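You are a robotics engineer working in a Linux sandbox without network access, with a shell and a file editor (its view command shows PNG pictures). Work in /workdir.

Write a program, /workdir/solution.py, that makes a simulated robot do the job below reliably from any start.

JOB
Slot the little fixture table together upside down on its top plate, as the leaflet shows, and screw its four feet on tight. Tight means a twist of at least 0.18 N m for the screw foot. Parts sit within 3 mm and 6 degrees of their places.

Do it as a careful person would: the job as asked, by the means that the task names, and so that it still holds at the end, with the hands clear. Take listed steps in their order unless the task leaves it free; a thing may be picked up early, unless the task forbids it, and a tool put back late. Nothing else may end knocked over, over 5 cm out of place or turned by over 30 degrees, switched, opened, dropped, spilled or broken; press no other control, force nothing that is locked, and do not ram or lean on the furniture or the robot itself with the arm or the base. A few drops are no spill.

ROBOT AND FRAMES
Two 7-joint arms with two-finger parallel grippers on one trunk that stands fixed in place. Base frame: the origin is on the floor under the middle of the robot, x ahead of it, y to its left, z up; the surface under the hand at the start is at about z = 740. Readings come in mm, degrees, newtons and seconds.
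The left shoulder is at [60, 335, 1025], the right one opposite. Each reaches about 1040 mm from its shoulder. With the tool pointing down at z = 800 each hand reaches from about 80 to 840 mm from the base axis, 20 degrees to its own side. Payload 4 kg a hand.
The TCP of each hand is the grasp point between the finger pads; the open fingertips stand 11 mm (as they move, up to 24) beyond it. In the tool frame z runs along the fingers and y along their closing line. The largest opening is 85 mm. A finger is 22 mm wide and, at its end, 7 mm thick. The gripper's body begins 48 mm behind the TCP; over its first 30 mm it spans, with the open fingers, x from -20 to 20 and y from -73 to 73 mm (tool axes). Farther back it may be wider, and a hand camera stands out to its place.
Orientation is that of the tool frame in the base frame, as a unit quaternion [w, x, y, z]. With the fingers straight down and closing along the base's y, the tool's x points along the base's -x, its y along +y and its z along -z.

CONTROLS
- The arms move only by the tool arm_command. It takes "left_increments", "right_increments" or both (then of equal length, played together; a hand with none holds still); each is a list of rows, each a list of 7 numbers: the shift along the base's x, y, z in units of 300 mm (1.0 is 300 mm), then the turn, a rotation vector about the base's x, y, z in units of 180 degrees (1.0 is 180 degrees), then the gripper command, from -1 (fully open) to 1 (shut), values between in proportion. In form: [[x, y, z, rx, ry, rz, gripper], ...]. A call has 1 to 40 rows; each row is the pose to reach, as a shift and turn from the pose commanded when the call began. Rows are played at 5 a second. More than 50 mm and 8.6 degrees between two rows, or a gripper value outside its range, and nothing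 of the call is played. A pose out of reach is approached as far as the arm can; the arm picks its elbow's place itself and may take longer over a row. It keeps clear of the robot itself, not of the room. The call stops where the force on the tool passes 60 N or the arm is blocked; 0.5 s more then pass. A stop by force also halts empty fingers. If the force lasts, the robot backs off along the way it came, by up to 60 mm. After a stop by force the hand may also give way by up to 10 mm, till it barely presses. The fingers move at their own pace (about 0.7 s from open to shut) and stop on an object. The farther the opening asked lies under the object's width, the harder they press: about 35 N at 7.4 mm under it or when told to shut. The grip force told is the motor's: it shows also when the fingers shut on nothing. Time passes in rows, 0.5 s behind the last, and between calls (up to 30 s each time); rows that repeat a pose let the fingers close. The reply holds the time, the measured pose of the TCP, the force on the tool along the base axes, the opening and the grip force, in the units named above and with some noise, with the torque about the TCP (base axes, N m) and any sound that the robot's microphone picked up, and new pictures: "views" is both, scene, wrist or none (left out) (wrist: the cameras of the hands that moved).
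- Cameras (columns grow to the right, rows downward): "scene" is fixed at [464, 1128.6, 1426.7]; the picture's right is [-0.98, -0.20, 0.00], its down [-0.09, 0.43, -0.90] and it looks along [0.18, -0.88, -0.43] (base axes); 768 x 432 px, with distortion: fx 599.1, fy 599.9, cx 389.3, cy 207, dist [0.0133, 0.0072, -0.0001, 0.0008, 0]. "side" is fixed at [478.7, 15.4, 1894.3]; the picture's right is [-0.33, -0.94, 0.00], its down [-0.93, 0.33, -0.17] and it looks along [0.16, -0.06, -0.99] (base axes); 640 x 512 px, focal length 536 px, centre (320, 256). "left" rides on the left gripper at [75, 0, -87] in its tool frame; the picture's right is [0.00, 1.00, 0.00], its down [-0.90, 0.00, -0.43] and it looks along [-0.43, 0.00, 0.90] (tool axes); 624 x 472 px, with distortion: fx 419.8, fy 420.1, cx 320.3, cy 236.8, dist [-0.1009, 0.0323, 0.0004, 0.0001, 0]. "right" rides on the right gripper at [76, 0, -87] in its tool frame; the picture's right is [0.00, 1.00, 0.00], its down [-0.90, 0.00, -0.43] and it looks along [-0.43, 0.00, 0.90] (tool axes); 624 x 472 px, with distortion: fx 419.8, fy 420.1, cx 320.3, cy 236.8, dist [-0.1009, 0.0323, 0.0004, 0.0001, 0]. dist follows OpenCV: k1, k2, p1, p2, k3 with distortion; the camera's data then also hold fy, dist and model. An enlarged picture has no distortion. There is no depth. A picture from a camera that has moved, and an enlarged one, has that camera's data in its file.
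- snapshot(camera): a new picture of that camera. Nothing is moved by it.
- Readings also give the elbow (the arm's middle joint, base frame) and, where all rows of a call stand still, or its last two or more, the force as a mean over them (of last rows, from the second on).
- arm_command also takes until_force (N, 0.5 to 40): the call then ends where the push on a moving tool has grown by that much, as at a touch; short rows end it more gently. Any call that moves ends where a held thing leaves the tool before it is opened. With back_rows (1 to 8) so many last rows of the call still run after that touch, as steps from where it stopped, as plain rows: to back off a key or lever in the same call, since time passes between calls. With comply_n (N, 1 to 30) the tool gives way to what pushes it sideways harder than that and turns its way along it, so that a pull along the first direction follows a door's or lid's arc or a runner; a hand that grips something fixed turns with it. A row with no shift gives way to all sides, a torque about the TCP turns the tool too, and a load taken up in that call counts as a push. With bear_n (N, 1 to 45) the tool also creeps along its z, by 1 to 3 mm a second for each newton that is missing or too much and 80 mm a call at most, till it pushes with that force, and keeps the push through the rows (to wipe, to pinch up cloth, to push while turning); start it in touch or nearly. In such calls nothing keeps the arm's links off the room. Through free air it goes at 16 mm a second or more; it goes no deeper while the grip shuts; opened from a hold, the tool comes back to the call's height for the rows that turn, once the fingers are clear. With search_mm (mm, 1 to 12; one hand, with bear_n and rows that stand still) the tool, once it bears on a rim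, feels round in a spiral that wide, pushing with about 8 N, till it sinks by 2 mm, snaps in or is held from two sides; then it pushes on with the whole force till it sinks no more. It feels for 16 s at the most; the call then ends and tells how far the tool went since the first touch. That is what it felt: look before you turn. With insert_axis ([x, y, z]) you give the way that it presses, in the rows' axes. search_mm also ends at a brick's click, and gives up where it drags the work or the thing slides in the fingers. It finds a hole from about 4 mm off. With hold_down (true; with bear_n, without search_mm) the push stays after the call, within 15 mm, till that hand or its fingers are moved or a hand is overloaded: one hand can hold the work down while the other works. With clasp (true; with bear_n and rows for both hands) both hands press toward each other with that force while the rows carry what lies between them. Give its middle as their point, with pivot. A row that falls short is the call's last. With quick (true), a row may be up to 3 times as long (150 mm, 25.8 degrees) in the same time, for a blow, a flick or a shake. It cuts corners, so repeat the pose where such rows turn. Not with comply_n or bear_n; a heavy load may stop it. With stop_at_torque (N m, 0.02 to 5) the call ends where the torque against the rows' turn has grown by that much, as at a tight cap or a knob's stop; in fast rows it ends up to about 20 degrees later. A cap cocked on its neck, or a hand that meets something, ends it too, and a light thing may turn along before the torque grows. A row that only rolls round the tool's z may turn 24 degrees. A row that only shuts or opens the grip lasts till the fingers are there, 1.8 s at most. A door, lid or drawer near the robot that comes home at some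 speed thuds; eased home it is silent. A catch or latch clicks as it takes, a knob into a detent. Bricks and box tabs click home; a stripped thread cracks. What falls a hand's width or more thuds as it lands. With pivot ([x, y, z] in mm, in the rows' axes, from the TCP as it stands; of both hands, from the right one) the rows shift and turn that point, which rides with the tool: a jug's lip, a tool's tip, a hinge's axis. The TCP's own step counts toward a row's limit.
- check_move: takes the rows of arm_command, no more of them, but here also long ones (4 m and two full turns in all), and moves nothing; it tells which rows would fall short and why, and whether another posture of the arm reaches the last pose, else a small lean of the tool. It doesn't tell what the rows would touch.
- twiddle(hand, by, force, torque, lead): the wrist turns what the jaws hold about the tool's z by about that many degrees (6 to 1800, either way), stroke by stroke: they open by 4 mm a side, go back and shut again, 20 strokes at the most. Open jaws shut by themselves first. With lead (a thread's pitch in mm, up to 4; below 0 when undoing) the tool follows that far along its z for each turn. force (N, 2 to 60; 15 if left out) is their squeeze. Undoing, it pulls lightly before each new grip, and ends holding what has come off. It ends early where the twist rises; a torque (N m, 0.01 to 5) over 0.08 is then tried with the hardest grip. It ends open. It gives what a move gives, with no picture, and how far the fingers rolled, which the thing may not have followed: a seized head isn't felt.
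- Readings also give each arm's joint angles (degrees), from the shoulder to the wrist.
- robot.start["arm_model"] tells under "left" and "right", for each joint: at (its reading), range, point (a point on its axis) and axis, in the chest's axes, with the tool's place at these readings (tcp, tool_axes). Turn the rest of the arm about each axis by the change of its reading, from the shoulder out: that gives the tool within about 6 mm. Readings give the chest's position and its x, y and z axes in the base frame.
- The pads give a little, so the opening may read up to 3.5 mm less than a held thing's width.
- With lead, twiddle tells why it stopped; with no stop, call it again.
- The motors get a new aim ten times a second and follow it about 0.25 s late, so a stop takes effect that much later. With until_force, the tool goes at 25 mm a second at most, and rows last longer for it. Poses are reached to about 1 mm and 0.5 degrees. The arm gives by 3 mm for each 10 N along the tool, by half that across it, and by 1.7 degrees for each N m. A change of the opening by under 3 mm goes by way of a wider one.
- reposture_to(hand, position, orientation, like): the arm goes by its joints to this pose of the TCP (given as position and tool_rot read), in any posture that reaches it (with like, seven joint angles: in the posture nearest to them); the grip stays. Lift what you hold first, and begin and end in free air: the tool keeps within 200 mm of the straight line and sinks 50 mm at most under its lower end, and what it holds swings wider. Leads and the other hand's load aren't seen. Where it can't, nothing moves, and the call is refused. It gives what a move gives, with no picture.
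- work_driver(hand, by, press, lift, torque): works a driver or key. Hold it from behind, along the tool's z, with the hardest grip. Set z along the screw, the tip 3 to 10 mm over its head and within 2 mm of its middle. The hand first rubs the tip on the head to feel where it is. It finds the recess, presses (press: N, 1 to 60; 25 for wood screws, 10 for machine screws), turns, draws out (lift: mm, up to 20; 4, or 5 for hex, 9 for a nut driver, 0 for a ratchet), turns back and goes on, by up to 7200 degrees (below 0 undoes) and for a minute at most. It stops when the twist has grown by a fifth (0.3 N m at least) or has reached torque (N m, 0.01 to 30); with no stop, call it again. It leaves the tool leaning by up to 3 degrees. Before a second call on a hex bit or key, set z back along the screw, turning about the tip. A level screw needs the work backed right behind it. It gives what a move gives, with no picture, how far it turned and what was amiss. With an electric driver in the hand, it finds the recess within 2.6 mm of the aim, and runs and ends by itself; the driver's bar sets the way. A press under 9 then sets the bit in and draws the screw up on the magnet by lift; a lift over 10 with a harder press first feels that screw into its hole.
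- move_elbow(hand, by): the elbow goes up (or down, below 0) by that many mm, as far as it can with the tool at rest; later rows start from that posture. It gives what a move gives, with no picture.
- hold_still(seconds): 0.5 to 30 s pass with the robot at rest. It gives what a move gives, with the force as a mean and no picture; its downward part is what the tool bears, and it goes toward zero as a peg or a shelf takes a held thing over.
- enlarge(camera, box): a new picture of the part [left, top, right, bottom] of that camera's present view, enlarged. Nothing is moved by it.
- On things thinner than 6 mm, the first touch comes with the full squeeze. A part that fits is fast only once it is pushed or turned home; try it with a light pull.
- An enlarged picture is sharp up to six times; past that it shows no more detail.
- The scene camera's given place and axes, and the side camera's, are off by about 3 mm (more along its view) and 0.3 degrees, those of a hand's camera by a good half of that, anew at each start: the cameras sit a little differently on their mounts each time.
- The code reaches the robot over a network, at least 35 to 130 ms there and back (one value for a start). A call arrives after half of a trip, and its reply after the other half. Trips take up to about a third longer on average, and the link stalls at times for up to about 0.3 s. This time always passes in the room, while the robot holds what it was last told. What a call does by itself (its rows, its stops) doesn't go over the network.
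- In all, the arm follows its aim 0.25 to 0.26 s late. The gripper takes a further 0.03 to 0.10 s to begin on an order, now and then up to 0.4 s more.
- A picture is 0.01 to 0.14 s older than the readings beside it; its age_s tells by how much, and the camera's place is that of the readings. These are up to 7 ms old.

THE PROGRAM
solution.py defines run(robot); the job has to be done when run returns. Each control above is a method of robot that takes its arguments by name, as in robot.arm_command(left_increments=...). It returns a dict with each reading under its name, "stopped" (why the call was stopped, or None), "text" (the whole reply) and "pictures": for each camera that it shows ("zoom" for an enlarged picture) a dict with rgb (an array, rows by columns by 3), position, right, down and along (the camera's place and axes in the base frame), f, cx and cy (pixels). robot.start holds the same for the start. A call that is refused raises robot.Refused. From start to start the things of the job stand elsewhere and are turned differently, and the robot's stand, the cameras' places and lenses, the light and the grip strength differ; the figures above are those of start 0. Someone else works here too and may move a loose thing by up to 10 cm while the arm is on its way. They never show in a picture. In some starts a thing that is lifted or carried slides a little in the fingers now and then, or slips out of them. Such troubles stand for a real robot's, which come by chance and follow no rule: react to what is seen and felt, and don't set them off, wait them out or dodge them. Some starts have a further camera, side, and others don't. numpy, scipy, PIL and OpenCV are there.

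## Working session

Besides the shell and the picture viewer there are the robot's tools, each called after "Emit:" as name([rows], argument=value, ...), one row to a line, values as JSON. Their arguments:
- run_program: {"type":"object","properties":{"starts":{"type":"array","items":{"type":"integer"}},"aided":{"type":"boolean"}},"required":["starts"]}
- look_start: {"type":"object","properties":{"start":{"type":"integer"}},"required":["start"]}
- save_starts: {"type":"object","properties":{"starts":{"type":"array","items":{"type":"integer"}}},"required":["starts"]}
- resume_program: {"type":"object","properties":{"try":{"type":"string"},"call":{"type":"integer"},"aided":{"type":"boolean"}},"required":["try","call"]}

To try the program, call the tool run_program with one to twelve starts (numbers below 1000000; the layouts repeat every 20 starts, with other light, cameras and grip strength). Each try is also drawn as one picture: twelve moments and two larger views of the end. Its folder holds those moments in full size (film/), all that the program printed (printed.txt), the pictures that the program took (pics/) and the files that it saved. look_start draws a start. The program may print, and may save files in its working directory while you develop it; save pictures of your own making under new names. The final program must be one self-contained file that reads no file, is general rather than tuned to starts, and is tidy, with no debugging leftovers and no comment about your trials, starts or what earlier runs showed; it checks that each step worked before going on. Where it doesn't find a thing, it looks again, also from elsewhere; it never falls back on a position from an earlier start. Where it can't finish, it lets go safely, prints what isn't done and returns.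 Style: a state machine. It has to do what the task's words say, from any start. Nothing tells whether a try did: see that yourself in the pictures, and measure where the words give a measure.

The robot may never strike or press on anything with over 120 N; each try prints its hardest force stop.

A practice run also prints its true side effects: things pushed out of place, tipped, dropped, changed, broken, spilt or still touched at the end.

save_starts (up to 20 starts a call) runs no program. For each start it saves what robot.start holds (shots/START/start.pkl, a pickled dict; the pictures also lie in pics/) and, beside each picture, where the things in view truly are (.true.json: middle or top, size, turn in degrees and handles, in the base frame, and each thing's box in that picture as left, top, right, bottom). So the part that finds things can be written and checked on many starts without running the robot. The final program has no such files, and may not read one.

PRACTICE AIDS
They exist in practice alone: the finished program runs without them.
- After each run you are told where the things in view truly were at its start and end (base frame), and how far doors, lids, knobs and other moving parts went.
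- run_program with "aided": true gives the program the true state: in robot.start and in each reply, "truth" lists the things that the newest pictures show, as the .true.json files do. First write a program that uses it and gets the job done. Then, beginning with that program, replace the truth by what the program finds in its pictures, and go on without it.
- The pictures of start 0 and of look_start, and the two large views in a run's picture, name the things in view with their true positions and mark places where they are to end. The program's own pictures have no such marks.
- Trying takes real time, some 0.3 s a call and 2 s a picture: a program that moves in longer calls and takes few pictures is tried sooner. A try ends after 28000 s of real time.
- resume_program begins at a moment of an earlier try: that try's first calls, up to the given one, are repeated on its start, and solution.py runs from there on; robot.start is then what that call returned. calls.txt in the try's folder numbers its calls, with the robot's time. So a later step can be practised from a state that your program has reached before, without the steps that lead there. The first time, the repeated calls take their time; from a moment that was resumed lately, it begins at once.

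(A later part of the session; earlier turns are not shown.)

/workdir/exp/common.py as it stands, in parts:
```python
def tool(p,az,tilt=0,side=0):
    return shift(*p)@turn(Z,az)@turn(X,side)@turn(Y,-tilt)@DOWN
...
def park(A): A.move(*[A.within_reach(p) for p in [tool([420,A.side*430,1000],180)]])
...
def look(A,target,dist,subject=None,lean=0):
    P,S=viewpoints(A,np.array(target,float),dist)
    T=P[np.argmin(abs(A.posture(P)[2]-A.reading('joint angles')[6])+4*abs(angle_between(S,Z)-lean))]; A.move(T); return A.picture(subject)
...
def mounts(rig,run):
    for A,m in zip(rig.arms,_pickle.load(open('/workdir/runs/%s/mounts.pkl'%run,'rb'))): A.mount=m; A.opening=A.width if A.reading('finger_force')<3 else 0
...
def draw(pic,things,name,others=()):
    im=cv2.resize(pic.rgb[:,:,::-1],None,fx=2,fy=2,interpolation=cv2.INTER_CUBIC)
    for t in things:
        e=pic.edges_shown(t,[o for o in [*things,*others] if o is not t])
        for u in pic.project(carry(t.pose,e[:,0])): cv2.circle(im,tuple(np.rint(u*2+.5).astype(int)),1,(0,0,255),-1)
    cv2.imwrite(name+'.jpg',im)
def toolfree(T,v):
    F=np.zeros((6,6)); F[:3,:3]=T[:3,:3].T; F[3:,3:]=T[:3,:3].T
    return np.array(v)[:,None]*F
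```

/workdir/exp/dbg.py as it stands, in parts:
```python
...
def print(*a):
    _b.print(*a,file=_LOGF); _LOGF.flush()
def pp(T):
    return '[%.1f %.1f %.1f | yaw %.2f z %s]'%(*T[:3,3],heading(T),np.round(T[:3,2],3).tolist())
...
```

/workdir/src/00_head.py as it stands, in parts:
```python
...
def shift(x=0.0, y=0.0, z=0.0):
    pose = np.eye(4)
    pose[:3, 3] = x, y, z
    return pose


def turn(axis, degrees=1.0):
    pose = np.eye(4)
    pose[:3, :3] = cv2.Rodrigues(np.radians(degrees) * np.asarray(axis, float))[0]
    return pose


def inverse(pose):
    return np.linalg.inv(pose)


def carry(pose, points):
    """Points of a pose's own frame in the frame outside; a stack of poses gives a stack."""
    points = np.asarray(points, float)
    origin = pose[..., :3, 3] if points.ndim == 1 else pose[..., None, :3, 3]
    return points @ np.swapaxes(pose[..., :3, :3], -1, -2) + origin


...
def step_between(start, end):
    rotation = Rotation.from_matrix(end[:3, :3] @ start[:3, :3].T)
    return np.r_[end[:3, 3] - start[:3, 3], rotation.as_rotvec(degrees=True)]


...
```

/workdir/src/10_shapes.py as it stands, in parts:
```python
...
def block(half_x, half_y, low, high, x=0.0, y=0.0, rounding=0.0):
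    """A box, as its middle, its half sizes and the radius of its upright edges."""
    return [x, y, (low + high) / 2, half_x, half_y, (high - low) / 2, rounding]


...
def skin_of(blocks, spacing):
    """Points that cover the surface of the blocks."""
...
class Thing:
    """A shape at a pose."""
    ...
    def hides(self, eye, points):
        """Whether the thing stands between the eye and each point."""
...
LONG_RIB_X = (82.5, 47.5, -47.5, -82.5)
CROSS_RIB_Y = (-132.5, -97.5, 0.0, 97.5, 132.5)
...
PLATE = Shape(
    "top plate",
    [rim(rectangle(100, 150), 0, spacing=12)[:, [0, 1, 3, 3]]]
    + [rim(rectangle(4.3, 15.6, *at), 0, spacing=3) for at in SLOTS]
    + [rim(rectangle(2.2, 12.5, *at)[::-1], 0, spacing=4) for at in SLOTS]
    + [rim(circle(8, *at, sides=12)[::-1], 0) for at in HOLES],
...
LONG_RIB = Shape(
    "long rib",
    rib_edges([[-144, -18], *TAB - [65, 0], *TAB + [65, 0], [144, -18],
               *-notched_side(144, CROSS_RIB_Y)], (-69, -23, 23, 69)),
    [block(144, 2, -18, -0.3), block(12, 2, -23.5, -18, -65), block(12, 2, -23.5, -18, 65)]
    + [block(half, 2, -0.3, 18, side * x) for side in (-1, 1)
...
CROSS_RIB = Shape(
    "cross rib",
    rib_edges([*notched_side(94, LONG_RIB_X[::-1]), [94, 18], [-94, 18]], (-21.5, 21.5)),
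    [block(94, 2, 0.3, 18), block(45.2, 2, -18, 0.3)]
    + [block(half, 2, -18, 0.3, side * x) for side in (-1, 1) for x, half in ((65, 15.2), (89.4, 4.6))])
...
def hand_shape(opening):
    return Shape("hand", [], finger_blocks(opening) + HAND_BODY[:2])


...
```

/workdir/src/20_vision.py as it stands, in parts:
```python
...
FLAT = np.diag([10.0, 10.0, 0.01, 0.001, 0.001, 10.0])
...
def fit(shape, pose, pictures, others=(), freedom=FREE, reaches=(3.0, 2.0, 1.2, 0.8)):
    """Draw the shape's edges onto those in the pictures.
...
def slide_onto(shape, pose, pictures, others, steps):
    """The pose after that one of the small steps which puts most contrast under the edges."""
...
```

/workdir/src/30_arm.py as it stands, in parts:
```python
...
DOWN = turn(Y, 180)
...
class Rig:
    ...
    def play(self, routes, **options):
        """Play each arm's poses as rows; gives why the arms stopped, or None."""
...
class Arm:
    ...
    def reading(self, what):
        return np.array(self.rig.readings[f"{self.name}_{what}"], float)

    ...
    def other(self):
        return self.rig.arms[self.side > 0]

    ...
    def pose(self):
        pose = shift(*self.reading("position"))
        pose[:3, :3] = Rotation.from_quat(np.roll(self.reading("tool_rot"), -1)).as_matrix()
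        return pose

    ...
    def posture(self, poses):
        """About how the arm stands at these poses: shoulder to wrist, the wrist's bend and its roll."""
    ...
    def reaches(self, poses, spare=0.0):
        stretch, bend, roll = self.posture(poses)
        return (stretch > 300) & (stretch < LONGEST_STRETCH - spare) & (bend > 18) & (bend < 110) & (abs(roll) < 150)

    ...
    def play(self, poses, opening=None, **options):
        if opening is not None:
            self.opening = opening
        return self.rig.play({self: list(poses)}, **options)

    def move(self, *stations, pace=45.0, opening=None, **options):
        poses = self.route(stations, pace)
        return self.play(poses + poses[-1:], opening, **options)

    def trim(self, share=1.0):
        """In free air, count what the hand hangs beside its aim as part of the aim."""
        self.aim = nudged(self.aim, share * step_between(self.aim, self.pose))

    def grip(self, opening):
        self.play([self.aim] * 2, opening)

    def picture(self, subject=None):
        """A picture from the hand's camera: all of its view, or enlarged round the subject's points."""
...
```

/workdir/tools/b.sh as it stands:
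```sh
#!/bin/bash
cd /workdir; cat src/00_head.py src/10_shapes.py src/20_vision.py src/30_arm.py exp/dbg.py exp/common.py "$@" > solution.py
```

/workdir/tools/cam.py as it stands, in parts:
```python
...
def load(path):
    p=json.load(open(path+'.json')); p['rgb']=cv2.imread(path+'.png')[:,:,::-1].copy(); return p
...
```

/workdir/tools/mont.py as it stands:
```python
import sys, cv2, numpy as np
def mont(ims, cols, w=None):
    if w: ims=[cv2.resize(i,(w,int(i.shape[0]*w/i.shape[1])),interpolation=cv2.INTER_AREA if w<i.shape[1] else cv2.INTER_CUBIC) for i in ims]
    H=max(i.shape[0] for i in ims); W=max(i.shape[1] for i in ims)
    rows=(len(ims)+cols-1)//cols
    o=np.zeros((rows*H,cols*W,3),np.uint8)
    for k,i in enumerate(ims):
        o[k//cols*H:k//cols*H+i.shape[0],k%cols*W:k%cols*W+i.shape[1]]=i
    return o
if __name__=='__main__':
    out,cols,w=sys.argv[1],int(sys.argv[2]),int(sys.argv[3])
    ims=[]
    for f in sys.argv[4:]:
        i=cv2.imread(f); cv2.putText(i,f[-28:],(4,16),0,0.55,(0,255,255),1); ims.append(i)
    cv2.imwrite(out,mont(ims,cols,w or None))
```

Emit:
resume_program(try="014_start9", call=54)

```text
start 9: the program ran to its end; ended at 195 s after 61 calls; force stops 0; side effects: none; picture: runs/015_start9/film.png
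truly, at the start (base frame, mm): long rib middle [682.0, 323.0, 775.0], turned 1.0 degrees; long rib middle [683.0, 288.0, 775.0], turned 1.0 degrees; long rib middle [684.0, 253.0, 775.0], turned 1.0 degrees; long rib middle [684.0, 218.0, 775.0], turned 1.0 degrees; cross rib middle [635.0, -215.0, 774.0], turned 0.0 degrees; cross rib middle [635.0, -250.0, 774.0], turned 0.0 degrees; cross rib middle [635.0, -285.0, 774.0], turned 0.0 degrees; cross rib middle [635.0, -320.0, 774.0], turned 0.0 degrees; cross rib middle [635.0, -355.0, 774.0], turned 0.0 degrees; stub leg middle [768.0, 451.0, 789.0], turned -24.0 degrees; stub leg middle [530.0, 449.0, 789.0], turned -59.0 degrees; stub leg middle [592.0, 528.0, 755.0], turned -158.0 degrees; stub leg middle [902.0, 345.0, 755.0], turned -179.0 degrees; tie bar middle [773.0, -285.0, 762.0], turned -90.0 degrees; tie bar middle [827.0, -285.0, 762.0], turned -90.0 degrees; screw foot middle [656.0, -487.0, 749.0], turned 81.0 degrees
truly, at the end (base frame, mm): long rib middle [658.0, 279.0, 786.0], turned -12.0 degrees; long rib middle [543.0, -9.0, 761.0], turned -90.0 degrees; long rib middle [637.0, -10.0, 761.0], turned -90.0 degrees; long rib middle [672.0, -9.0, 761.0], turned -90.0 degrees; cross rib middle [635.0, -215.0, 774.0], turned 0.0 degrees; cross rib middle [635.0, -250.0, 774.0], turned 0.0 degrees; cross rib middle [635.0, -285.0, 774.0], turned 0.0 degrees; cross rib middle [635.0, -320.0, 774.0], turned 0.0 degrees; cross rib middle [635.0, -355.0, 774.0], turned 0.0 degrees; stub leg middle [768.0, 451.0, 789.0], turned -24.0 degrees; stub leg middle [530.0, 449.0, 789.0], turned -59.0 degrees; stub leg middle [592.0, 528.0, 755.0], turned -158.0 degrees; stub leg middle [902.0, 345.0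, 755.0], turned -179.0 degrees; tie bar middle [773.0, -285.0, 762.0], turned -90.0 degrees; tie bar middle [827.0, -285.0, 762.0], turned -90.0 degrees; screw foot middle [656.0, -487.0, 749.0], turned 81.0 degrees
```

```bash
cd /workdir && cat $(tools/last)/log.txt | cut -c1-330; tail -2 $(tools/last)/calls.txt
```

```text
   #3 r t94/43 n=11 [417.9, -426.0, 999.1] F [0.3, 0.3, -0.5] T [-0.01, 0.0, 0.01] w 29.7 0.0
        off [-2.1   4.   -0.9   0.11 -0.11  0.34]
   #4 l t96/44 n=7 [635.5, 282.5, 980.6] F [-0.7, -0.8, 0.1] T [-0.01, -0.02, -0.02] w 60.5 0.0
        off [ 1.98 -1.51  2.81 -0.12  0.18  0.26]
   #5 l picture
   #6 l t98/46 n=8 [685.5, 346.2, 972.6] F [0.4, 0.5, 0.0] T [-0.01, 0.01, 0.02] w 60.5 0.1
        off [ 0.51 -1.    3.39 -0.    0.07 -0.11]
   #7 l picture
[684.3 218.2 778.0 | yaw 0.98 z [0.0, 0.0, 1.0]] 0.8161733
[683.6 253.0 778.0 | yaw 1.00 z [0.0, -0.0, 1.0]] 0.7736632
[683.2 288.6 778.0 | yaw 0.95 z [-0.0, 0.0, 1.0]] 0.75936145
[682.7 323.4 778.0 | yaw 0.91 z [0.0, -0.0, 1.0]] 0.79979485
   #8 l t100/48 n=5 [686.6, 219.1, 858.7] F [0.8, -0.1, -0.4] T [0.02, -0.01, 0.03] w 20.5 0.2
        off [2.32 0.95 2.7  0.23 0.12 0.28]
   #9 l t102/49 n=4 [685.5, 218.1, 829.4] F [-0.6, -0.7, -0.1] T [-0.02, -0.03, 0.02] w 20.5 0.0
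        off [ 1.22 -0.05  3.4   0.23  0.12  0.4 ]
   #10 l t103/50 n=5 [684.5, 217.0, 797.6] F [0.2, 0.1, 0.0] T [0.02, -0.01, -0.03] w 20.5 0.0
        off [ 0.22 -1.15  1.6   0.23  0.12 -0.06]
   #11 l t104/51 n=2 [684.8, 217.9, 797.8] F [0.4, 2.9, 1.1] T [0.07, -0.04, 0.01] w 4.2 19.2
        off [ 0.52 -0.25  1.8  -0.12  0.11 -0.06]
   #12 l t107/53 n=8 [684.9, 217.3, 887.6] F [0.7, -0.3, -3.7] T [0.0, 0.01, -0.02] w 4.2 19.2
        off [ 0.62 -0.85  1.6  -0.23  0.11 -0.06]
   #13 l t110/58 n=15 [674.0, -11.5, 884.9] F [0.3, -0.1, -3.3] T [0.06, -0.01, -0.01] w 4.2 19.4
        off [ 1.2  -0.55  1.1  -0.03  0.13  0.22]
   #14 l t112/60 n=5 [673.7, -12.0, 807.6] F [-0.8, 0.5, -3.3] T [0.03, 0.03, 0.01] w 4.2 18.9
        off [ 0.9  -1.05  1.8  -0.03  0.13  0.22]
   #15 l t113/61 n=4 [672.1, -10.2, 795.3] F [0.2, -0.9, -2.6] T [-0.01, 0.02, 0.0] w 4.2 19.1
        off [-0.7   0.75 -0.5  -0.03  0.13 -0.27]
   #16 l picture
held [-0.17  0.75 -0.05  0.   -0.    0.11] 0.9079618 [-0.6 0.4 19.8 | yaw 0.05 z [-0.002, 0.002, -1.0]]
plate [-1.36  0.54 -0.    0.   -0.   -0.3 ] 0.9054128
   #17 l t115/64 until_force=4 n=13 [673.1, -10.3, 790.9] F [0.6, -0.4, -2.6] T [-0.06, 0.0, 0.02] w 4.2 19.2 stopped in row 7 (left hand): touch
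        off [ 0.73  0.4  -0.02 -0.1   0.   -0.12]
ERR [ 0.92  0.72  7.15 -0.11  0.05 -0.08]
   #18 l t121/72 bear_n=8 search_mm=3 n=2 [672.0, -5.8, 785.0] F [0.0, -0.7, -1.7] T [-0.02, -0.01, 0.0] w 4.2 19.4 the left tool went since the first touch: [-1.3, 4.2, -5.8] stopped in row 2 (left hand): it sank and bears again, or is held from two sides; the commanded pose is now the measured one
        off [0. 0. 0. 0. 0. 0.]
ERR [-0.18  5.22  1.25 -0.92 -0.44  0.08]
   #19 l picture
   #20 l t122/75 n=2 [672.0, -5.8, 785.2] F [0.3, 0.8, -0.9] T [0.03, -0.02, 0.0] w 20.2 0.1
        off [0.  0.  0.2 0.  0.  0. ]
   #21 l t124/76 n=7 [671.2, -5.2, 884.9] F [-0.7, -0.2, 0.1] T [-0.01, -0.01, 0.0] w 20.2 0.0
        off [-0.8  0.6 -0.1  0.   0.   0. ]
   #22 l t128/79 n=15 [684.7, 253.3, 855.0] F [0.4, -0.6, 0.5] T [-0.02, 0.02, 0.0] w 20.2 0.1
        off [ 1.11  0.33 -1.   -0.   -0.    0.26]
   #23 l t129/80 n=4 [683.8, 252.3, 825.4] F [-0.7, 0.5, 0.4] T [0.03, 0.0, -0.01] w 20.2 0.0
        off [ 0.21 -0.67 -0.6  -0.   -0.    0.15]
   #24 l t130/81 n=4 [684.6, 252.5, 794.3] F [0.5, 0.1, -0.5] T [-0.03, -0.02, -0.01] w 20.2 0.1
        off [ 1.01 -0.47 -1.7  -0.   -0.    0.15]
   #25 l t132/82 n=2 [684.6, 252.9, 794.4] F [-0.6, 0.4, -0.5] T [0.04, -0.01, -0.03] w 4.1 19.1
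        off [ 1.01 -0.07 -1.6  -0.   -0.    0.03]
   #26 l t134/84 n=8 [684.3, 252.3, 885.4] F [0.8, -0.2, -2.3] T [0.01, 0.0, 0.0] w 4.1 18.7
        off [ 0.71 -0.67 -0.6  -0.   -0.    0.15]
   #27 l t138/89 n=15 [637.1, -11.4, 879.9] F [-0.2, 0.1, -3.2] T [0.0, 0.0, -0.01] w 4.1 19.0
        off [ 0.5  -0.34 -0.5  -0.08  0.24  0.02]
   #28 l t139/91 n=5 [636.9, -11.0, 802.3] F [-0.7, 1.5, -3.0] T [-0.03, 0.0, 0.0] w 4.1 19.3
        off [ 0.3   0.06 -0.1  -0.16  0.16  0.1 ]
   #29 l t140/92 n=4 [637.4, -11.4, 792.1] F [-0.5, -0.7, -3.0] T [0.0, 0.01, -0.03] w 4.1 19.0
        off [ 0.8  -0.34 -0.3  -0.16  0.16  0.1 ]
   #30 l picture
held [ 0.15  0.45 -0.03  0.    0.02  0.03] 0.93396634 [-0.9 0.4 16.4 | yaw 0.06 z [-0.0, 0.0, -1.0]]
plate [ 0.57 -0.18 -0.    0.   -0.    0.03] 0.91410875
   #31 l t144/96 until_force=4 n=13 [637.6, -11.3, 780.4] F [0.6, 1.1, -2.8] T [0.01, 0.01, -0.01] w 4.1 19.4 stopped in row 11 (left hand): touch
        off [ 0.16 -0.18  0.01  0.26 -0.11  0.2 ]
ERR [-0.03 -0.22  0.04  0.23 -0.08  0.2 ]
   #32 l picture
   #33 l t145/97 n=2 [637.9, -11.6, 780.3] F [0.1, -0.1, 0.6] T [0.02, 0.03, 0.0] w 20.0 0.0
        off [ 0.46 -0.48 -0.09  0.25 -0.11 -0.36]
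   #34 l t147/99 n=7 [637.3, -11.9, 881.2] F [-0.2, 1.3, -0.2] T [-0.01, -0.01, -0.04] w 20.0 0.0
        off [-0.14 -0.78  0.81  0.25 -0.11 -0.36]
   #35 l t150/101 n=15 [684.2, 289.8, 857.3] F [0.1, -0.2, -0.2] T [0.0, 0.0, -0.03] w 20.0 0.1
        off [1.03 1.24 1.3  0.11 0.   0.43]
   #36 l t152/102 n=4 [683.4, 290.1, 825.9] F [-0.5, 0.2, 0.2] T [-0.01, 0.01, 0.01] w 20.0 0.1
        off [ 0.23  1.54 -0.1   0.23  0.12  0.2 ]
   #37 l t153/102 n=4 [682.5, 287.5, 795.6] F [0.1, 0.0, 0.3] T [-0.02, 0.03, -0.01] w 20.0 0.1
        off [-0.67 -1.06 -0.4   0.23  0.12  0.2 ]
   #38 l t154/104 n=2 [682.6, 287.8, 795.9] F [0.1, 0.3, -0.2] T [0.05, 0.03, -0.06] w 3.9 19.2
        off [-0.57 -0.76 -0.1   0.23  0.    0.2 ]
   #39 l t157/106 n=8 [683.2, 288.0, 886.0] F [-0.1, -0.7, -2.9] T [-0.02, 0.0, -0.02] w 3.9 18.8
        off [ 0.03 -0.56  0.    0.23  0.12  0.2 ]
   #40 l t160/110 n=15 [539.5, -8.6, 880.7] F [-0.3, -0.1, -2.4] T [0.0, 0.01, -0.03] w 3.9 19.4
        off [-2.02  0.31 -1.2   0.    0.07  0.06]
   #41 l t162/111 n=5 [540.2, -9.3, 802.5] F [-0.4, 0.2, -2.7] T [0.02, -0.01, 0.04] w 3.9 19.4
        off [-1.32 -0.39 -1.4   0.    0.07  0.06]
   #42 l t163/113 n=4 [542.7, -9.2, 793.6] F [-0.5, -0.1, -3.0] T [-0.01, 0.0, -0.02] w 3.9 19.1
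        off [ 1.18 -0.29 -0.3   0.    0.07  0.06]
   #43 l picture
held [-0.18  1.09 -0.02  0.    0.   -0.08] 0.92479354 [0.4 0.4 17.9 | yaw 0.12 z [-0.0, -0.004, -1.0]]
plate [ 0.17  0.04 -0.    0.    0.    0.44] 0.9678081
   #44 l t165/116 until_force=4 n=13 [543.2, -9.9, 790.5] F [0.5, -0.4, -2.2] T [0.02, 0.01, -0.01] w 3.9 19.1 stopped in row 6 (left hand): touch
        off [ 0.96 -0.77  0.05  0.    0.04 -0.03]
ERR [ 0.43 -0.48  8.61 -0.    0.06 -0.3 ]
   #45 l t169/121 bear_n=8 search_mm=3 n=2 [542.6, -6.4, 785.0] F [0.3, -1.3, -1.4] T [-0.02, -0.05, 0.01] w 3.9 18.9 the left tool went since the first touch: [-0.6, 3.6, -5.6] stopped in row 2 (left hand): it sank and bears again, or is held from two sides; the commanded pose is now the measured one
        off [0. 0. 0. 0. 0. 0.]
ERR [-0.17  3.02  3.11 -0.   -0.26 -0.3 ]
   #46 l picture
   #47 l t170/123 n=2 [542.6, -6.4, 785.2] F [0.3, -0.1, -0.2] T [-0.02, 0.01, 0.04] w 20.0 0.0
        off [0.  0.  0.2 0.  0.  0. ]
   #48 l t172/124 n=7 [542.7, -6.8, 884.9] F [0.3, 0.5, -0.3] T [-0.01, -0.04, -0.02] w 20.0 0.0
        off [ 0.1 -0.4 -0.1  0.   0.   0. ]
   #49 l t176/126 n=15 [682.4, 324.5, 856.4] F [0.7, -0.3, -0.2] T [0.01, 0.0, 0.03] w 20.0 0.0
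        off [-0.28  1.12  0.4  -0.11 -0.12 -0.11]
   #50 l t177/127 n=4 [681.3, 324.2, 825.4] F [0.5, 0.3, -0.1] T [0.0, -0.01, 0.01] w 20.0 0.0
        off [-1.38  0.82 -0.6   0.   -0.11 -0.22]
   #51 l t178/128 n=4 [683.2, 323.1, 795.9] F [0.0, 0.0, 0.1] T [-0.01, 0.02, -0.02] w 20.0 0.0
        off [ 0.52 -0.28 -0.1  -0.   -0.    0.23]
   #52 l t180/129 n=2 [683.1, 323.1, 795.7] F [-0.1, 0.5, 1.0] T [0.03, 0.18, -0.09] w 4.0 19.0
        off [ 0.42 -0.28 -0.3  -0.   -0.    0.23]
   #53 l t182/131 n=8 [683.8, 324.4, 886.3] F [0.0, 1.1, -3.6] T [0.01, -0.03, 0.0] w 4.0 19.1
        off [ 1.12  1.02  0.3  -0.   -0.    0.23]
   #54 l t184/134 n=14 [602.8, 165.2, 883.6] F [-1.2, -2.7, -0.5] T [0.36, -0.07, 0.01] w 0.0 18.2 stopped in row 8 (left hand): the held thing left the tool; the commanded pose is now the measured one
        off [0. 0. 0. 0. 0. 0.]
   #55 l t187/136 n=12 [509.1, -6.8, 804.0] F [0.1, 0.5, -0.7] T [0.03, 0.01, -0.02] w 0.0 17.7
        off [1.95 3.46 0.3  0.16 0.   0.56]
   #56 l t188/137 n=4 [506.5, -9.7, 793.5] F [-0.3, 0.7, 0.0] T [0.0, 0.0, -0.02] w 0.0 18.2
        off [-0.65  0.56 -0.2   0.16  0.    0.15]
   #57 l picture
held [-0.03  0.46 -0.01  0.    0.01  0.14] 0.28517175 [-0.4 0.2 17.7 | yaw 0.37 z [-0.0, 0.0, -1.0]]
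plate [-0.06  0.01 -0.   -0.   -0.   -0.11] 0.91021746
   #58 l t192/140 until_force=4 n=13 [507.8, -10.0, 776.6] F [-0.1, 0.1, 0.5] T [0.01, 0.01, 0.01] w 0.0 17.7
        off [ 0.25  0.12 -0.09  0.15 -0.    0.12]
ERR [ 0.25  0.12 -5.09  0.15 -0.    0.12]
   #59 l picture
   #60 l t193/142 n=2 [507.8, -9.9, 776.8] F [0.2, -0.6, -0.1] T [0.03, 0.01, 0.03] w 20.0 0.0
        off [ 0.25  0.22  0.11 -0.34 -0.    0.12]
   #61 l t195/144 n=7 [508.2, -8.6, 877.8] F [0.3, 0.8, -0.3] T [-0.01, -0.02, -0.02] w 20.0 0.1
        off [ 0.65  1.52  1.11 -0.34 -0.    0.12]
114 193.1 s arm_command
115 195.1 s arm_command
```

View /workdir/runs/015_start9/film.png

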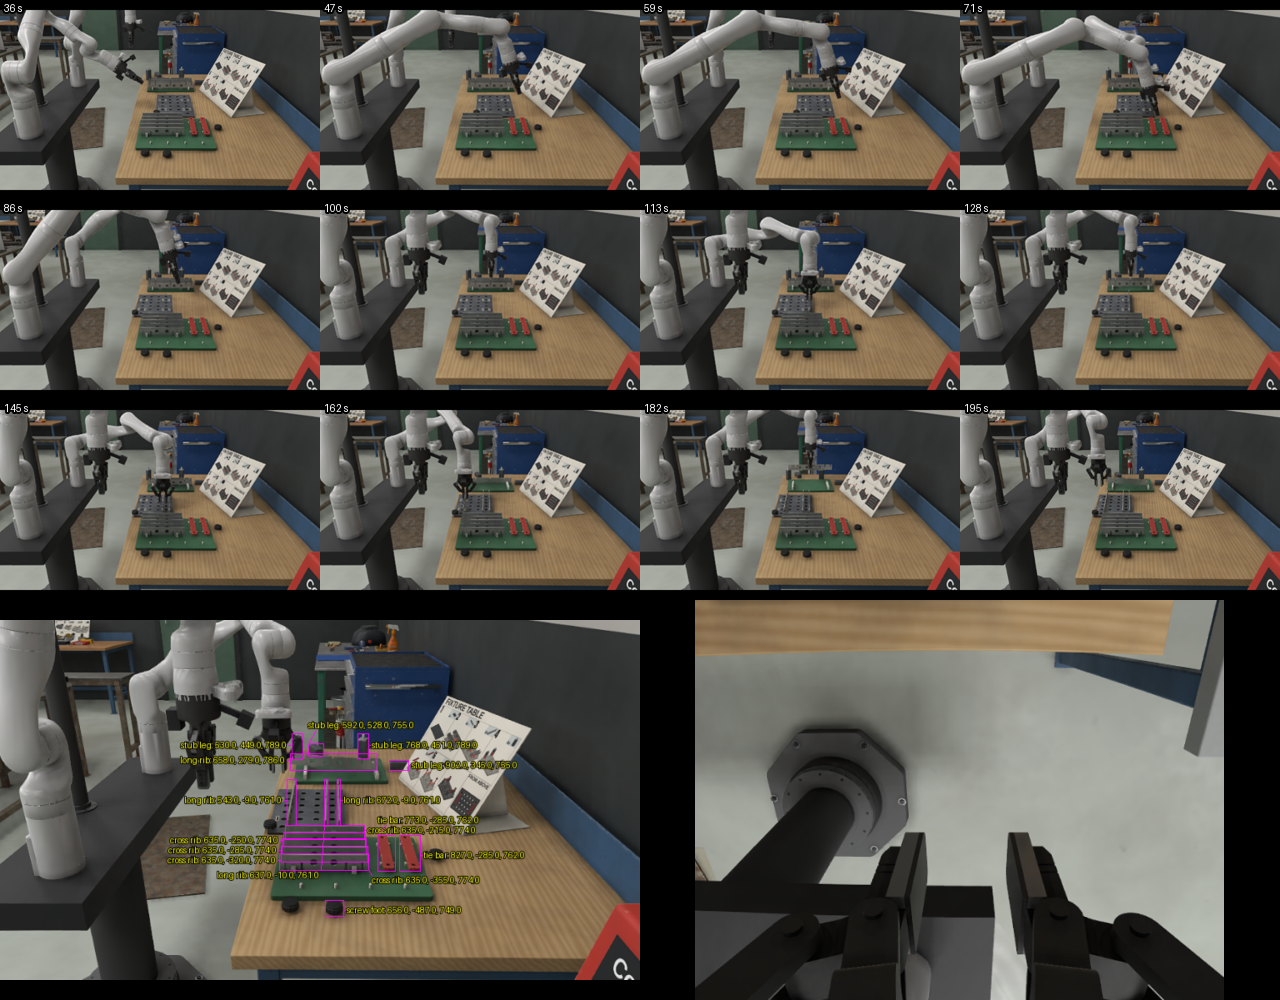

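```bash
cd /workdir && R=runs/015_start9; python3 tools/mont.py v/a.png 2 800 $R/d0.jpg $R/d1.jpg $R/d2.jpg $R/p7.jpg
```

```text
(no output)
```

View /workdir/v/a.png

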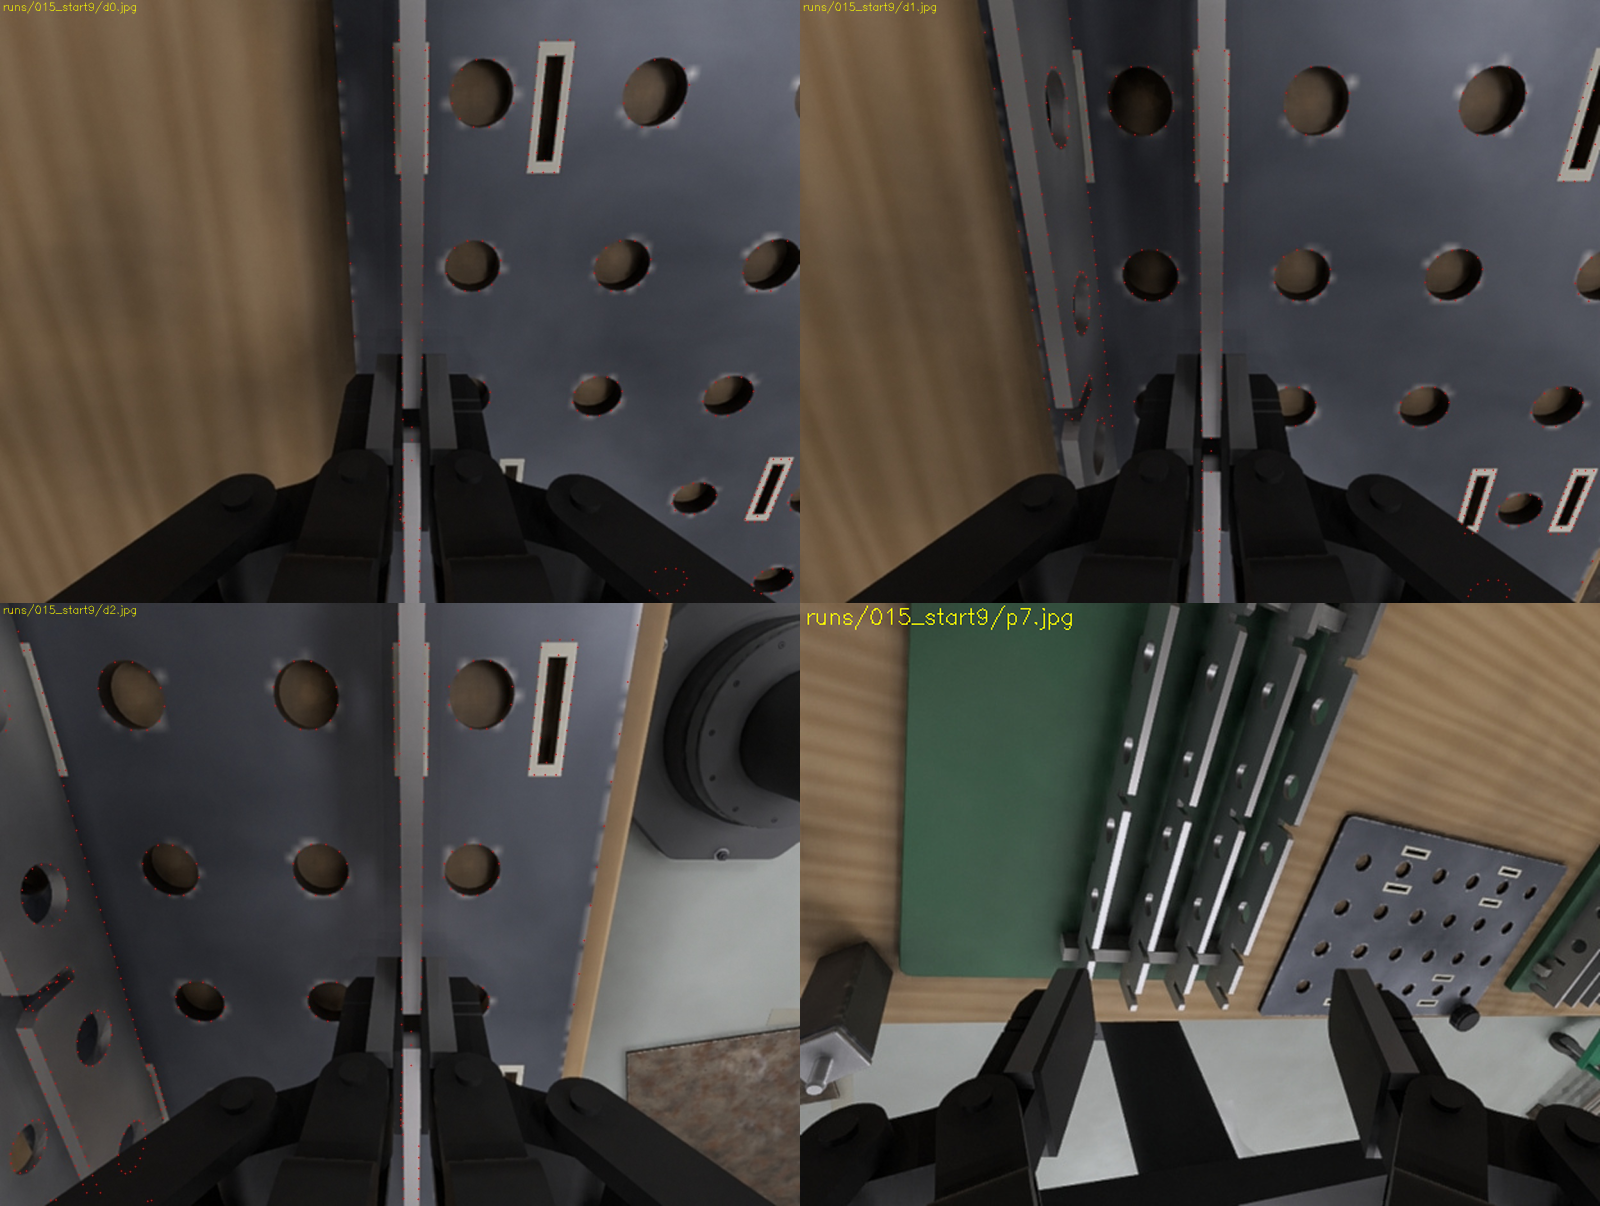

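```bash
cd /workdir
cat >> exp/common.py <<'E'
WS=np.array([turn(Z,a)@turn(Y,l)@turn(Z,r-a) for l in (50,60,70) for a in range(0,360,15) for r in range(0,360,20)])
def watchpose(W,thing,T,width,dist=300,normal=None):
    poses=WS@DOWN@turn(Y,15); S=WS[:,:3,2]
    poses[:,:3,3]=thing.middle+dist*S-poses[:,:3,:3]@W.mount[:3,3]
    st,b,r=W.posture(poses)
    ok=W.reaches(poses,5)&(b>30)&(S[:,1]*W.side>0.25)&(S[:,0]<.6)
    poses,S,st,b,r=poses[ok],S[ok],st[ok],b[ok],r[ok]
    hand=Thing(hand_shape(width),T); pts=carry(thing.pose,thing.shape.edges[::5,0])
    vis=np.array([1-hand.hides(thing.middle+dist*s,pts).mean() for s in S])
    sc=vis*3-abs(r-W.reading('joint angles')[6])/300-np.maximum(b-90,0)/40-np.maximum(400-st,0)/200-S[:,2]
    if normal is not None: sc+=2*np.minimum(abs(S@normal),.7)
    k=np.argmax(sc); print('watch',S[k],vis[k],st[k],b[k],r[k],len(sc)); return poses[k]
def grid(T,span=8,ang=6):
    return np.array([[*(x*T[:3,0]+z*T[:3,2]),*(a*T[:3,1])] for x in np.linspace(-span,span,13) for z in np.linspace(-span,span,13) for a in np.linspace(-ang,ang,13)])
def watch(A,r,held,others,name):
    W=A.other; r.pose=A.pose@held
    pic=W.picture(carry(r.pose,skin_of([block(*(r.shape.high[:2]+20),r.shape.low[2]-25,r.shape.high[2]+15)],100)))
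    p=slide_onto(r.shape,r.pose,[pic],others,grid(A.pose))
    p,s=fit(r.shape,p,[pic],others,toolfree(A.pose,[5,.05,5,.02,5,.02]))
    print('watched',step_between(held,inverse(A.pose)@p),s); r.pose=p
    draw(pic,[r]+others,name)
    return inverse(A.pose)@p
def rib(A,r,plate,goals,done,name,depth=0):
    G=r.pose@tool([0,0,18+depth],180)
    A.move(shift(0,0,60)@G,opening=20); A.move(shift(0,0,30)@G,pace=12); A.trim(.5); A.move(G,pace=10); A.grip(0)
    held=inverse(A.pose)@r.pose; held[1,3]=0
    A.move(shift(0,0,60)@G,pace=15)
    goal=min(goals,key=lambda g:abs(A.posture(g@inverse(held))[2]))
    H=shift(0,0,12 if r.shape is LONG_RIB else 42)@goal
    A.move(shift(0,0,75)@goal@inverse(held),pace=30); A.move(H@inverse(held),pace=15); A.trim(.8)
    A.other.move(watchpose(A.other,Thing(r.shape,H),A.pose,4,normal=H[:3,1]),opening=85); print(A.other.reading('joint angles'))
    held=watch(A,r,held,done+[Thing(PLATE,plate)],'w'+name)
    A.move(H@inverse(held),pace=4); A.trim(.5)
    pic=A.picture()
    r.pose,s=fit(r.shape,A.pose@held,[pic],[],toolfree(A.pose,[.01,1,.01,.01,.01,.5]))
    print('held',step_between(held,inverse(A.pose)@r.pose),s); held=inverse(A.pose)@r.pose
    p,s=fit(PLATE,plate,[pic],[r]+done,FLAT); print('plate',step_between(plate,p),s); goal=p@inverse(plate)@goal
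    draw(pic,[r,Thing(PLATE,p)]+done,'d'+name)
    T=goal@inverse(held)
    A.move(shift(0,0,-5)@T,pace=2.5,until_force=8); print('ERR',step_between(T,A.pose))
    if A.pose[2,3]-T[2,3]>2:
        A.play([A.aim]*2,bear_n=12,search_mm=3); print('ERR',step_between(T,A.pose))
    A.grip(20); A.move(shift(0,0,70)@A.aim,pace=20); A.trim()
    r.pose=goal; done.append(r)
E
cat > exp/e6.py <<'E'
def main(rig):
    L,R=rig.arms; mounts(rig,'010_start9'); plate=_pickle.load(open('/workdir/runs/015_start9/plate.pkl','rb'))
    done=[Thing(LONG_RIB,plate@shift(x,0,18)@turn(Z,90)) for x in LONG_RIB_X[:3]]
    rib(L,Thing(LONG_RIB,shift(682.7,323.4,778)@turn(Z,1)),plate,[plate@shift(-82.5,0,18)@turn(Z,a) for a in (90,-90)],done,'L')
    park(L); park(R)
    ribs=[Thing(CROSS_RIB,shift(635,-215-35*k,774)) for k in range(5)]
    pics=[look(R,[635,-285,780],260),look(R,[635,-285,780],260,lean=30)]
    for r in ribs:
        r.pose,s=fit(CROSS_RIB,r.pose,pics,[o for o in ribs if o is not r],FLAT); print(pp(r.pose),s)
    for k,(r,y) in enumerate(zip(ribs,CROSS_RIB_Y)):
        rib(R,r,plate,[plate@shift(0,y,18)@turn(Z,a) for a in (0,180)],done,'C%d'%k)
    _pickle.dump(plate,open('plate.pkl','wb'))
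E
tools/b.sh exp/e6.py
```

```text
(no output)
```

Emit:
resume_program(try="015_start9", call=102)

```text
start 9: the program ran to its end; ended at 436 s after 97 calls; force stops 0; side effects: screw foot on the floor; picture: runs/016_start9/film.png
truly, at the start (base frame, mm): long rib middle [682.0, 323.0, 775.0], turned 1.0 degrees; long rib middle [683.0, 288.0, 775.0], turned 1.0 degrees; long rib middle [684.0, 253.0, 775.0], turned 1.0 degrees; long rib middle [684.0, 218.0, 775.0], turned 1.0 degrees; cross rib middle [635.0, -215.0, 774.0], turned 0.0 degrees; cross rib middle [635.0, -250.0, 774.0], turned 0.0 degrees; cross rib middle [635.0, -285.0, 774.0], turned 0.0 degrees; cross rib middle [635.0, -320.0, 774.0], turned 0.0 degrees; cross rib middle [635.0, -355.0, 774.0], turned 0.0 degrees; stub leg middle [768.0, 451.0, 789.0], turned -24.0 degrees; stub leg middle [530.0, 449.0, 789.0], turned -59.0 degrees; stub leg middle [592.0, 528.0, 755.0], turned -158.0 degrees; stub leg middle [902.0, 345.0, 755.0], turned -179.0 degrees; tie bar middle [773.0, -285.0, 762.0], turned -90.0 degrees; tie bar middle [827.0, -285.0, 762.0], turned -90.0 degrees; screw foot middle [656.0, -487.0, 749.0], turned 81.0 degrees
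truly, at the end (base frame, mm): long rib middle [642.0, 236.0, 767.0], turned -19.0 degrees; long rib middle [533.0, -22.0, 748.0], turned -86.0 degrees; long rib middle [647.0, -21.0, 748.0], turned -91.0 degrees; long rib middle [671.0, -10.0, 761.0], turned -91.0 degrees; cross rib middle [585.0, -142.0, 768.0], turned 0.0 degrees; cross rib middle [586.0, -106.0, 768.0], turned -1.0 degrees; cross rib middle [588.0, -8.0, 768.0], turned -2.0 degrees; cross rib middle [591.0, 92.0, 768.0], turned -3.0 degrees; cross rib middle [592.0, 125.0, 767.0], turned -2.0 degrees; stub leg middle [768.0, 451.0, 789.0], turned -24.0 degrees; stub leg middle [530.0, 449.0, 789.0], turned -59.0 degrees; stub leg middle [592.0, 528.0, 755.0], turned -158.0 degrees; stub leg middle [902.0, 345.0, 755.0], turned -179.0 degrees; tie bar middle [773.0, -285.0, 762.0], turned -90.0 degrees; tie bar middle [827.0, -285.0, 762.0], turned -90.0 degrees; screw foot middle [656.0, -487.0, 749.0], turned 81.0 degrees
```

```bash
cd /workdir && cat $(tools/last)/log.txt | grep -v "^        off" | grep -v "^   #.*[0-9e]$" | cut -c1-250; tail -2 $(tools/last)/calls.txt
```

```text
watch [ 0.47 -0.81  0.34] 0.8067226890756303 583.5692151740484 76.17492182259657 15.912043797604452 154
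[-16.9  61.   -9.4  75.7 -46.3  83.3  24.3]
watched [-3.3   0.    8.13 -0.   -4.87 -0.  ] 0.15949236
held [-0.   -0.1  -0.   -0.    0.   -0.02] 0.31222972
plate [-0.97  1.31 -0.   -0.    0.   -0.64] 0.69115615
ERR [ 0.03  0.52 -5.54  0.01  0.28  0.  ]
[635.2 -214.8 774.0 | yaw 0.12 z [-0.0, -0.0, 1.0]] 0.77544653
[634.8 -249.9 774.0 | yaw 0.16 z [-0.0, -0.0, 1.0]] 0.82702047
[635.2 -284.9 774.0 | yaw 0.04 z [0.0, -0.0, 1.0]] 0.8766446
[635.4 -320.1 774.0 | yaw -0.15 z [0.0, 0.0, 1.0]] 0.8327617
[635.3 -355.2 774.0 | yaw -0.18 z [-0.0, 0.0, 1.0]] 0.82222706
watch [0.24 0.91 0.34] 0.961038961038961 542.6876904688206 52.96451763915511 5.609091777240566 164
[-25.1  65.9 -53.2  84.9 -22.4  42.3 -13.9]
watched [-0.2   0.    0.38 -0.   -0.05 -0.  ] 0.8874757
held [-0.   -0.4  -0.   -0.   -0.   -0.01] 0.81213224
plate [-0.47  1.78 -0.   -0.   -0.   -0.73] 0.58238655
   #34 r t253/167 until_force=8 n=20 [588.6, -140.8, 790.1] F [-1.9, -0.3, 0.7] T [-0.03, -0.08, -0.01] w 4.0 19.5 stopped in row 18 (right hand): touch
ERR [-0.05  0.09  8.32  0.    0.05  0.03]
   #35 r t270/202 bear_n=12 search_mm=3 n=2 [589.8, -141.2, 783.9] F [-3.1, 1.6, 6.6] T [0.07, 0.11, 0.25] w 4.0 18.8 the right tool went since the first touch: [1.2, -0.4, -6.2]
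ERR [ 1.15 -0.31  2.12  0.24  1.88  0.83]
watch [0.   0.94 0.34] 0.974025974025974 469.50741154118174 39.37612523431003 -18.774169202825778 159
[-29.1  54.3 -50.1 101.3 -37.6  29.4 -34.1]
watched [-0.03  0.   -0.23 -0.    0.05 -0.  ] 0.892241
held [-0.   -0.37 -0.   -0.   -0.   -0.07] 0.7267066
plate [-0.54  1.6  -0.    0.    0.   -0.71] 0.66668546
   #49 r t292/228 until_force=8 n=20 [587.9, -105.9, 786.7] F [0.2, 0.7, -1.1] T [0.02, -0.02, 0.01] w 4.1 18.8 stopped in row 18 (right hand): touch
ERR [ 0.11  0.16  4.13 -0.   -0.05  0.12]
   #50 r t309/263 bear_n=12 search_mm=3 n=2 [585.8, -103.8, 785.7] F [-3.9, -5.5, 7.4] T [-0.05, -0.1, -0.37] w 4.1 18.7 the right tool went since the first touch: [-2.4, 2.3, -1.0]
ERR [-1.99  2.26  3.13 -0.69 -0.96 -0.34]
watch [-0.24  0.91  0.34] 0.974025974025974 422.17093336256545 37.088747269650916 -44.46088619737216 153
[-38.9  46.2 -45.2 110.7 -49.4  31.6 -51. ]
watched [-0.98  0.    0.64 -0.   -0.04  0.  ] 0.7692479
held [-0.   -0.25 -0.   -0.   -0.   -0.1 ] 0.84335715
plate [ 0.15  1.52 -0.   -0.   -0.   -0.87] 0.56540066
   #64 r t332/288 until_force=8 n=20 [589.0, -9.7, 785.2] F [-1.0, -0.2, 0.8] T [0.02, -0.11, 0.03] w 3.8 19.3 stopped in row 19 (right hand): touch
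ERR [-0.51 -1.1   3.27  0.    0.27  0.28]
   #65 r t349/324 bear_n=12 search_mm=3 n=2 [586.4, -6.4, 783.8] F [2.4, -8.2, 5.9] T [-0.1, 0.01, -0.43] w 4.5 19.5 the right tool went since the first touch: [-2.7, 2.9, -1.1]
ERR [-3.11  2.2   1.87 -0.58 -0.53  0.63]
watch [0.   0.94 0.34] 0.974025974025974 543.138265680563 64.62221994049 -48.15343106013293 159
[-39.3  53.2 -35.4  85.1 -30.2  63.2 -50.5]
watched [-0.49  0.    0.4  -0.    0.05  0.  ] 0.86139154
held [-0.   -0.24 -0.   -0.   -0.    0.03] 0.7876529
plate [-0.73  2.04 -0.   -0.    0.   -1.12] 0.6694722
   #79 r t373/356 until_force=8 n=20 [592.4, 90.0, 785.8] F [0.2, -0.4, 0.3] T [-0.01, -0.09, -0.03] w 4.1 19.3 stopped in row 19 (right hand): touch
ERR [ 0.37  0.62  3.5  -0.   -0.05 -0.01]
   #80 r t390/394 bear_n=12 search_mm=3 n=2 [590.3, 93.4, 784.6] F [-0.8, -2.3, 6.7] T [-0.07, -0.06, -0.13] w 4.1 19.1 the right tool went since the first touch: [-2.2, 3.4, -1.1]
ERR [-1.73  4.02  2.3   0.1  -0.5  -2.42]
watch [0.   0.94 0.34] 0.974025974025974 555.4812884091958 68.49144982622349 -47.81344957333567 162
[-41.5  54.1 -34.   81.9 -28.9  67.6 -49.6]
watched [-1.17  0.    0.09 -0.    0.03  0.  ] 0.88306326
held [-0.   -0.38 -0.   -0.    0.   -0.  ] 0.86108726
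plate [-0.49  1.73 -0.   -0.   -0.   -0.99] 0.69698226
   #94 r t415/423 until_force=8 n=20 [593.1, 122.7, 785.2] F [-1.3, -0.4, 1.3] T [-0.02, -0.1, -0.02] w 4.2 19.1 stopped in row 19 (right hand): touch
ERR [-0.14 -1.34  4.01  0.46 -0.03  0.44]
   #95 r t433/461 bear_n=12 search_mm=3 n=2 [593.1, 124.2, 782.6] F [-3.3, 5.7, 5.2] T [0.04, 0.16, 0.34] w 4.2 19.2 the right tool went since the first touch: [-0.3, 1.5, -2.4]
ERR [-0.14  0.16  1.41  0.46 -0.15 -1.5 ]
198 434.2 s arm_command
199 435.8 s arm_command
```

```bash
cd /workdir && R=runs/016_start9; head -40 $R/log.txt | grep -v "^        off" | cut -c1-220; python3 tools/mont.py v/a.png 2 800 $R/wL.jpg $R/dL.jpg $R/wC0.jpg $R/wC3.jpg; ls $R/film
```

```text
   #3 l t201/110 n=15 [682.0, 324.7, 855.9] F [-0.5, 0.8, -0.2] T [0.01, 0.0, -0.01] w 19.9 0.2
   #4 l t203/111 n=4 [681.1, 324.4, 825.4] F [0.3, 0.1, -0.6] T [-0.03, -0.03, 0.01] w 19.9 0.0
   #5 l t204/112 n=4 [682.9, 323.5, 794.9] F [-0.2, -0.5, -0.1] T [0.02, -0.04, 0.01] w 19.9 0.1
   #6 l t205/115 n=2 [683.0, 322.5, 795.6] F [-0.1, -0.7, -0.1] T [-0.03, 0.16, -0.14] w 4.2 19.6
   #7 l t207/119 n=6 [682.3, 324.3, 855.9] F [0.4, 0.2, -2.4] T [-0.01, -0.01, -0.01] w 4.2 19.6
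   #8 l t210/121 n=15 [592.5, 148.7, 855.8] F [-0.5, -0.6, 0.2] T [0.13, -0.05, 0.02] w 0.0 18.0 stopped in row 9 (left hand): the held thing left the tool; the commanded pose is now the measured one
   #9 l t213/124 n=14 [508.4, -8.2, 793.8] F [-0.4, 0.5, -0.4] T [0.01, -0.01, -0.01] w 0.0 17.4
watch [ 0.47 -0.81  0.34] 0.8067226890756303 583.5692151740484 76.17492182259657 15.912043797604452 154
   #10 r t216/127 n=11 [556.6, -183.6, 866.8] F [0.1, 0.3, -0.1] T [0.04, -0.01, -0.03] w 85.2 0.1
[-16.9  61.   -9.4  75.7 -46.3  83.3  24.3]
   #11 r picture
watched [-3.3   0.    8.13 -0.   -4.87 -0.  ] 0.15949236
   #12 l t217/130 n=4 [507.5, -10.4, 802.3] F [-0.2, -0.7, 0.0] T [0.02, 0.0, -0.01] w 0.0 18.4
   #13 l picture
held [-0.   -0.1  -0.   -0.    0.   -0.02] 0.31222972
plate [-0.97  1.31 -0.   -0.    0.   -0.64] 0.69115615
   #14 l t220/132 until_force=8 n=8 [506.3, -8.3, 784.4] F [-0.5, -0.1, 0.5] T [-0.02, 0.01, 0.03] w 0.0 18.0
ERR [ 0.03  0.52 -5.54  0.01  0.28  0.  ]
   #15 l t221/133 n=2 [506.2, -8.3, 784.4] F [-2.0, -0.4, 0.1] T [0.01, -0.04, 0.01] w 19.8 0.1
   #16 l t222/134 n=5 [506.5, -7.0, 855.6] F [-0.2, -0.8, -0.2] T [0.0, 0.04, 0.02] w 19.8 0.1
   #17 l t226/136 n=15 [419.9, 428.4, 997.7] F [0.0, 0.8, -0.1] T [0.03, 0.02, 0.01] w 19.8 0.0
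   #18 r t229/138 n=11 [420.8, -428.7, 1001.7] F [0.2, -0.4, 0.1] T [-0.01, 0.02, 0.03] w 85.2 0.2
   #19 r t231/139 n=6 [591.4, -310.3, 935.6] F [0.0, 0.2, -1.0] T [-0.02, 0.02, -0.01] w 85.2 0.1
   #20 r picture
   #21 r t233/142 n=8 [651.8, -254.4, 941.6] F [-0.3, 0.5, -0.2] T [0.0, -0.03, -0.01] w 85.2 0.1
00_91s.png
01_102s.png
02_133s.png
03_150s.png
04_168s.png
05_204s.png
06_229s.png
07_270s.png
08_309s.png
09_349s.png
10_390s.png
11_436s.png
```

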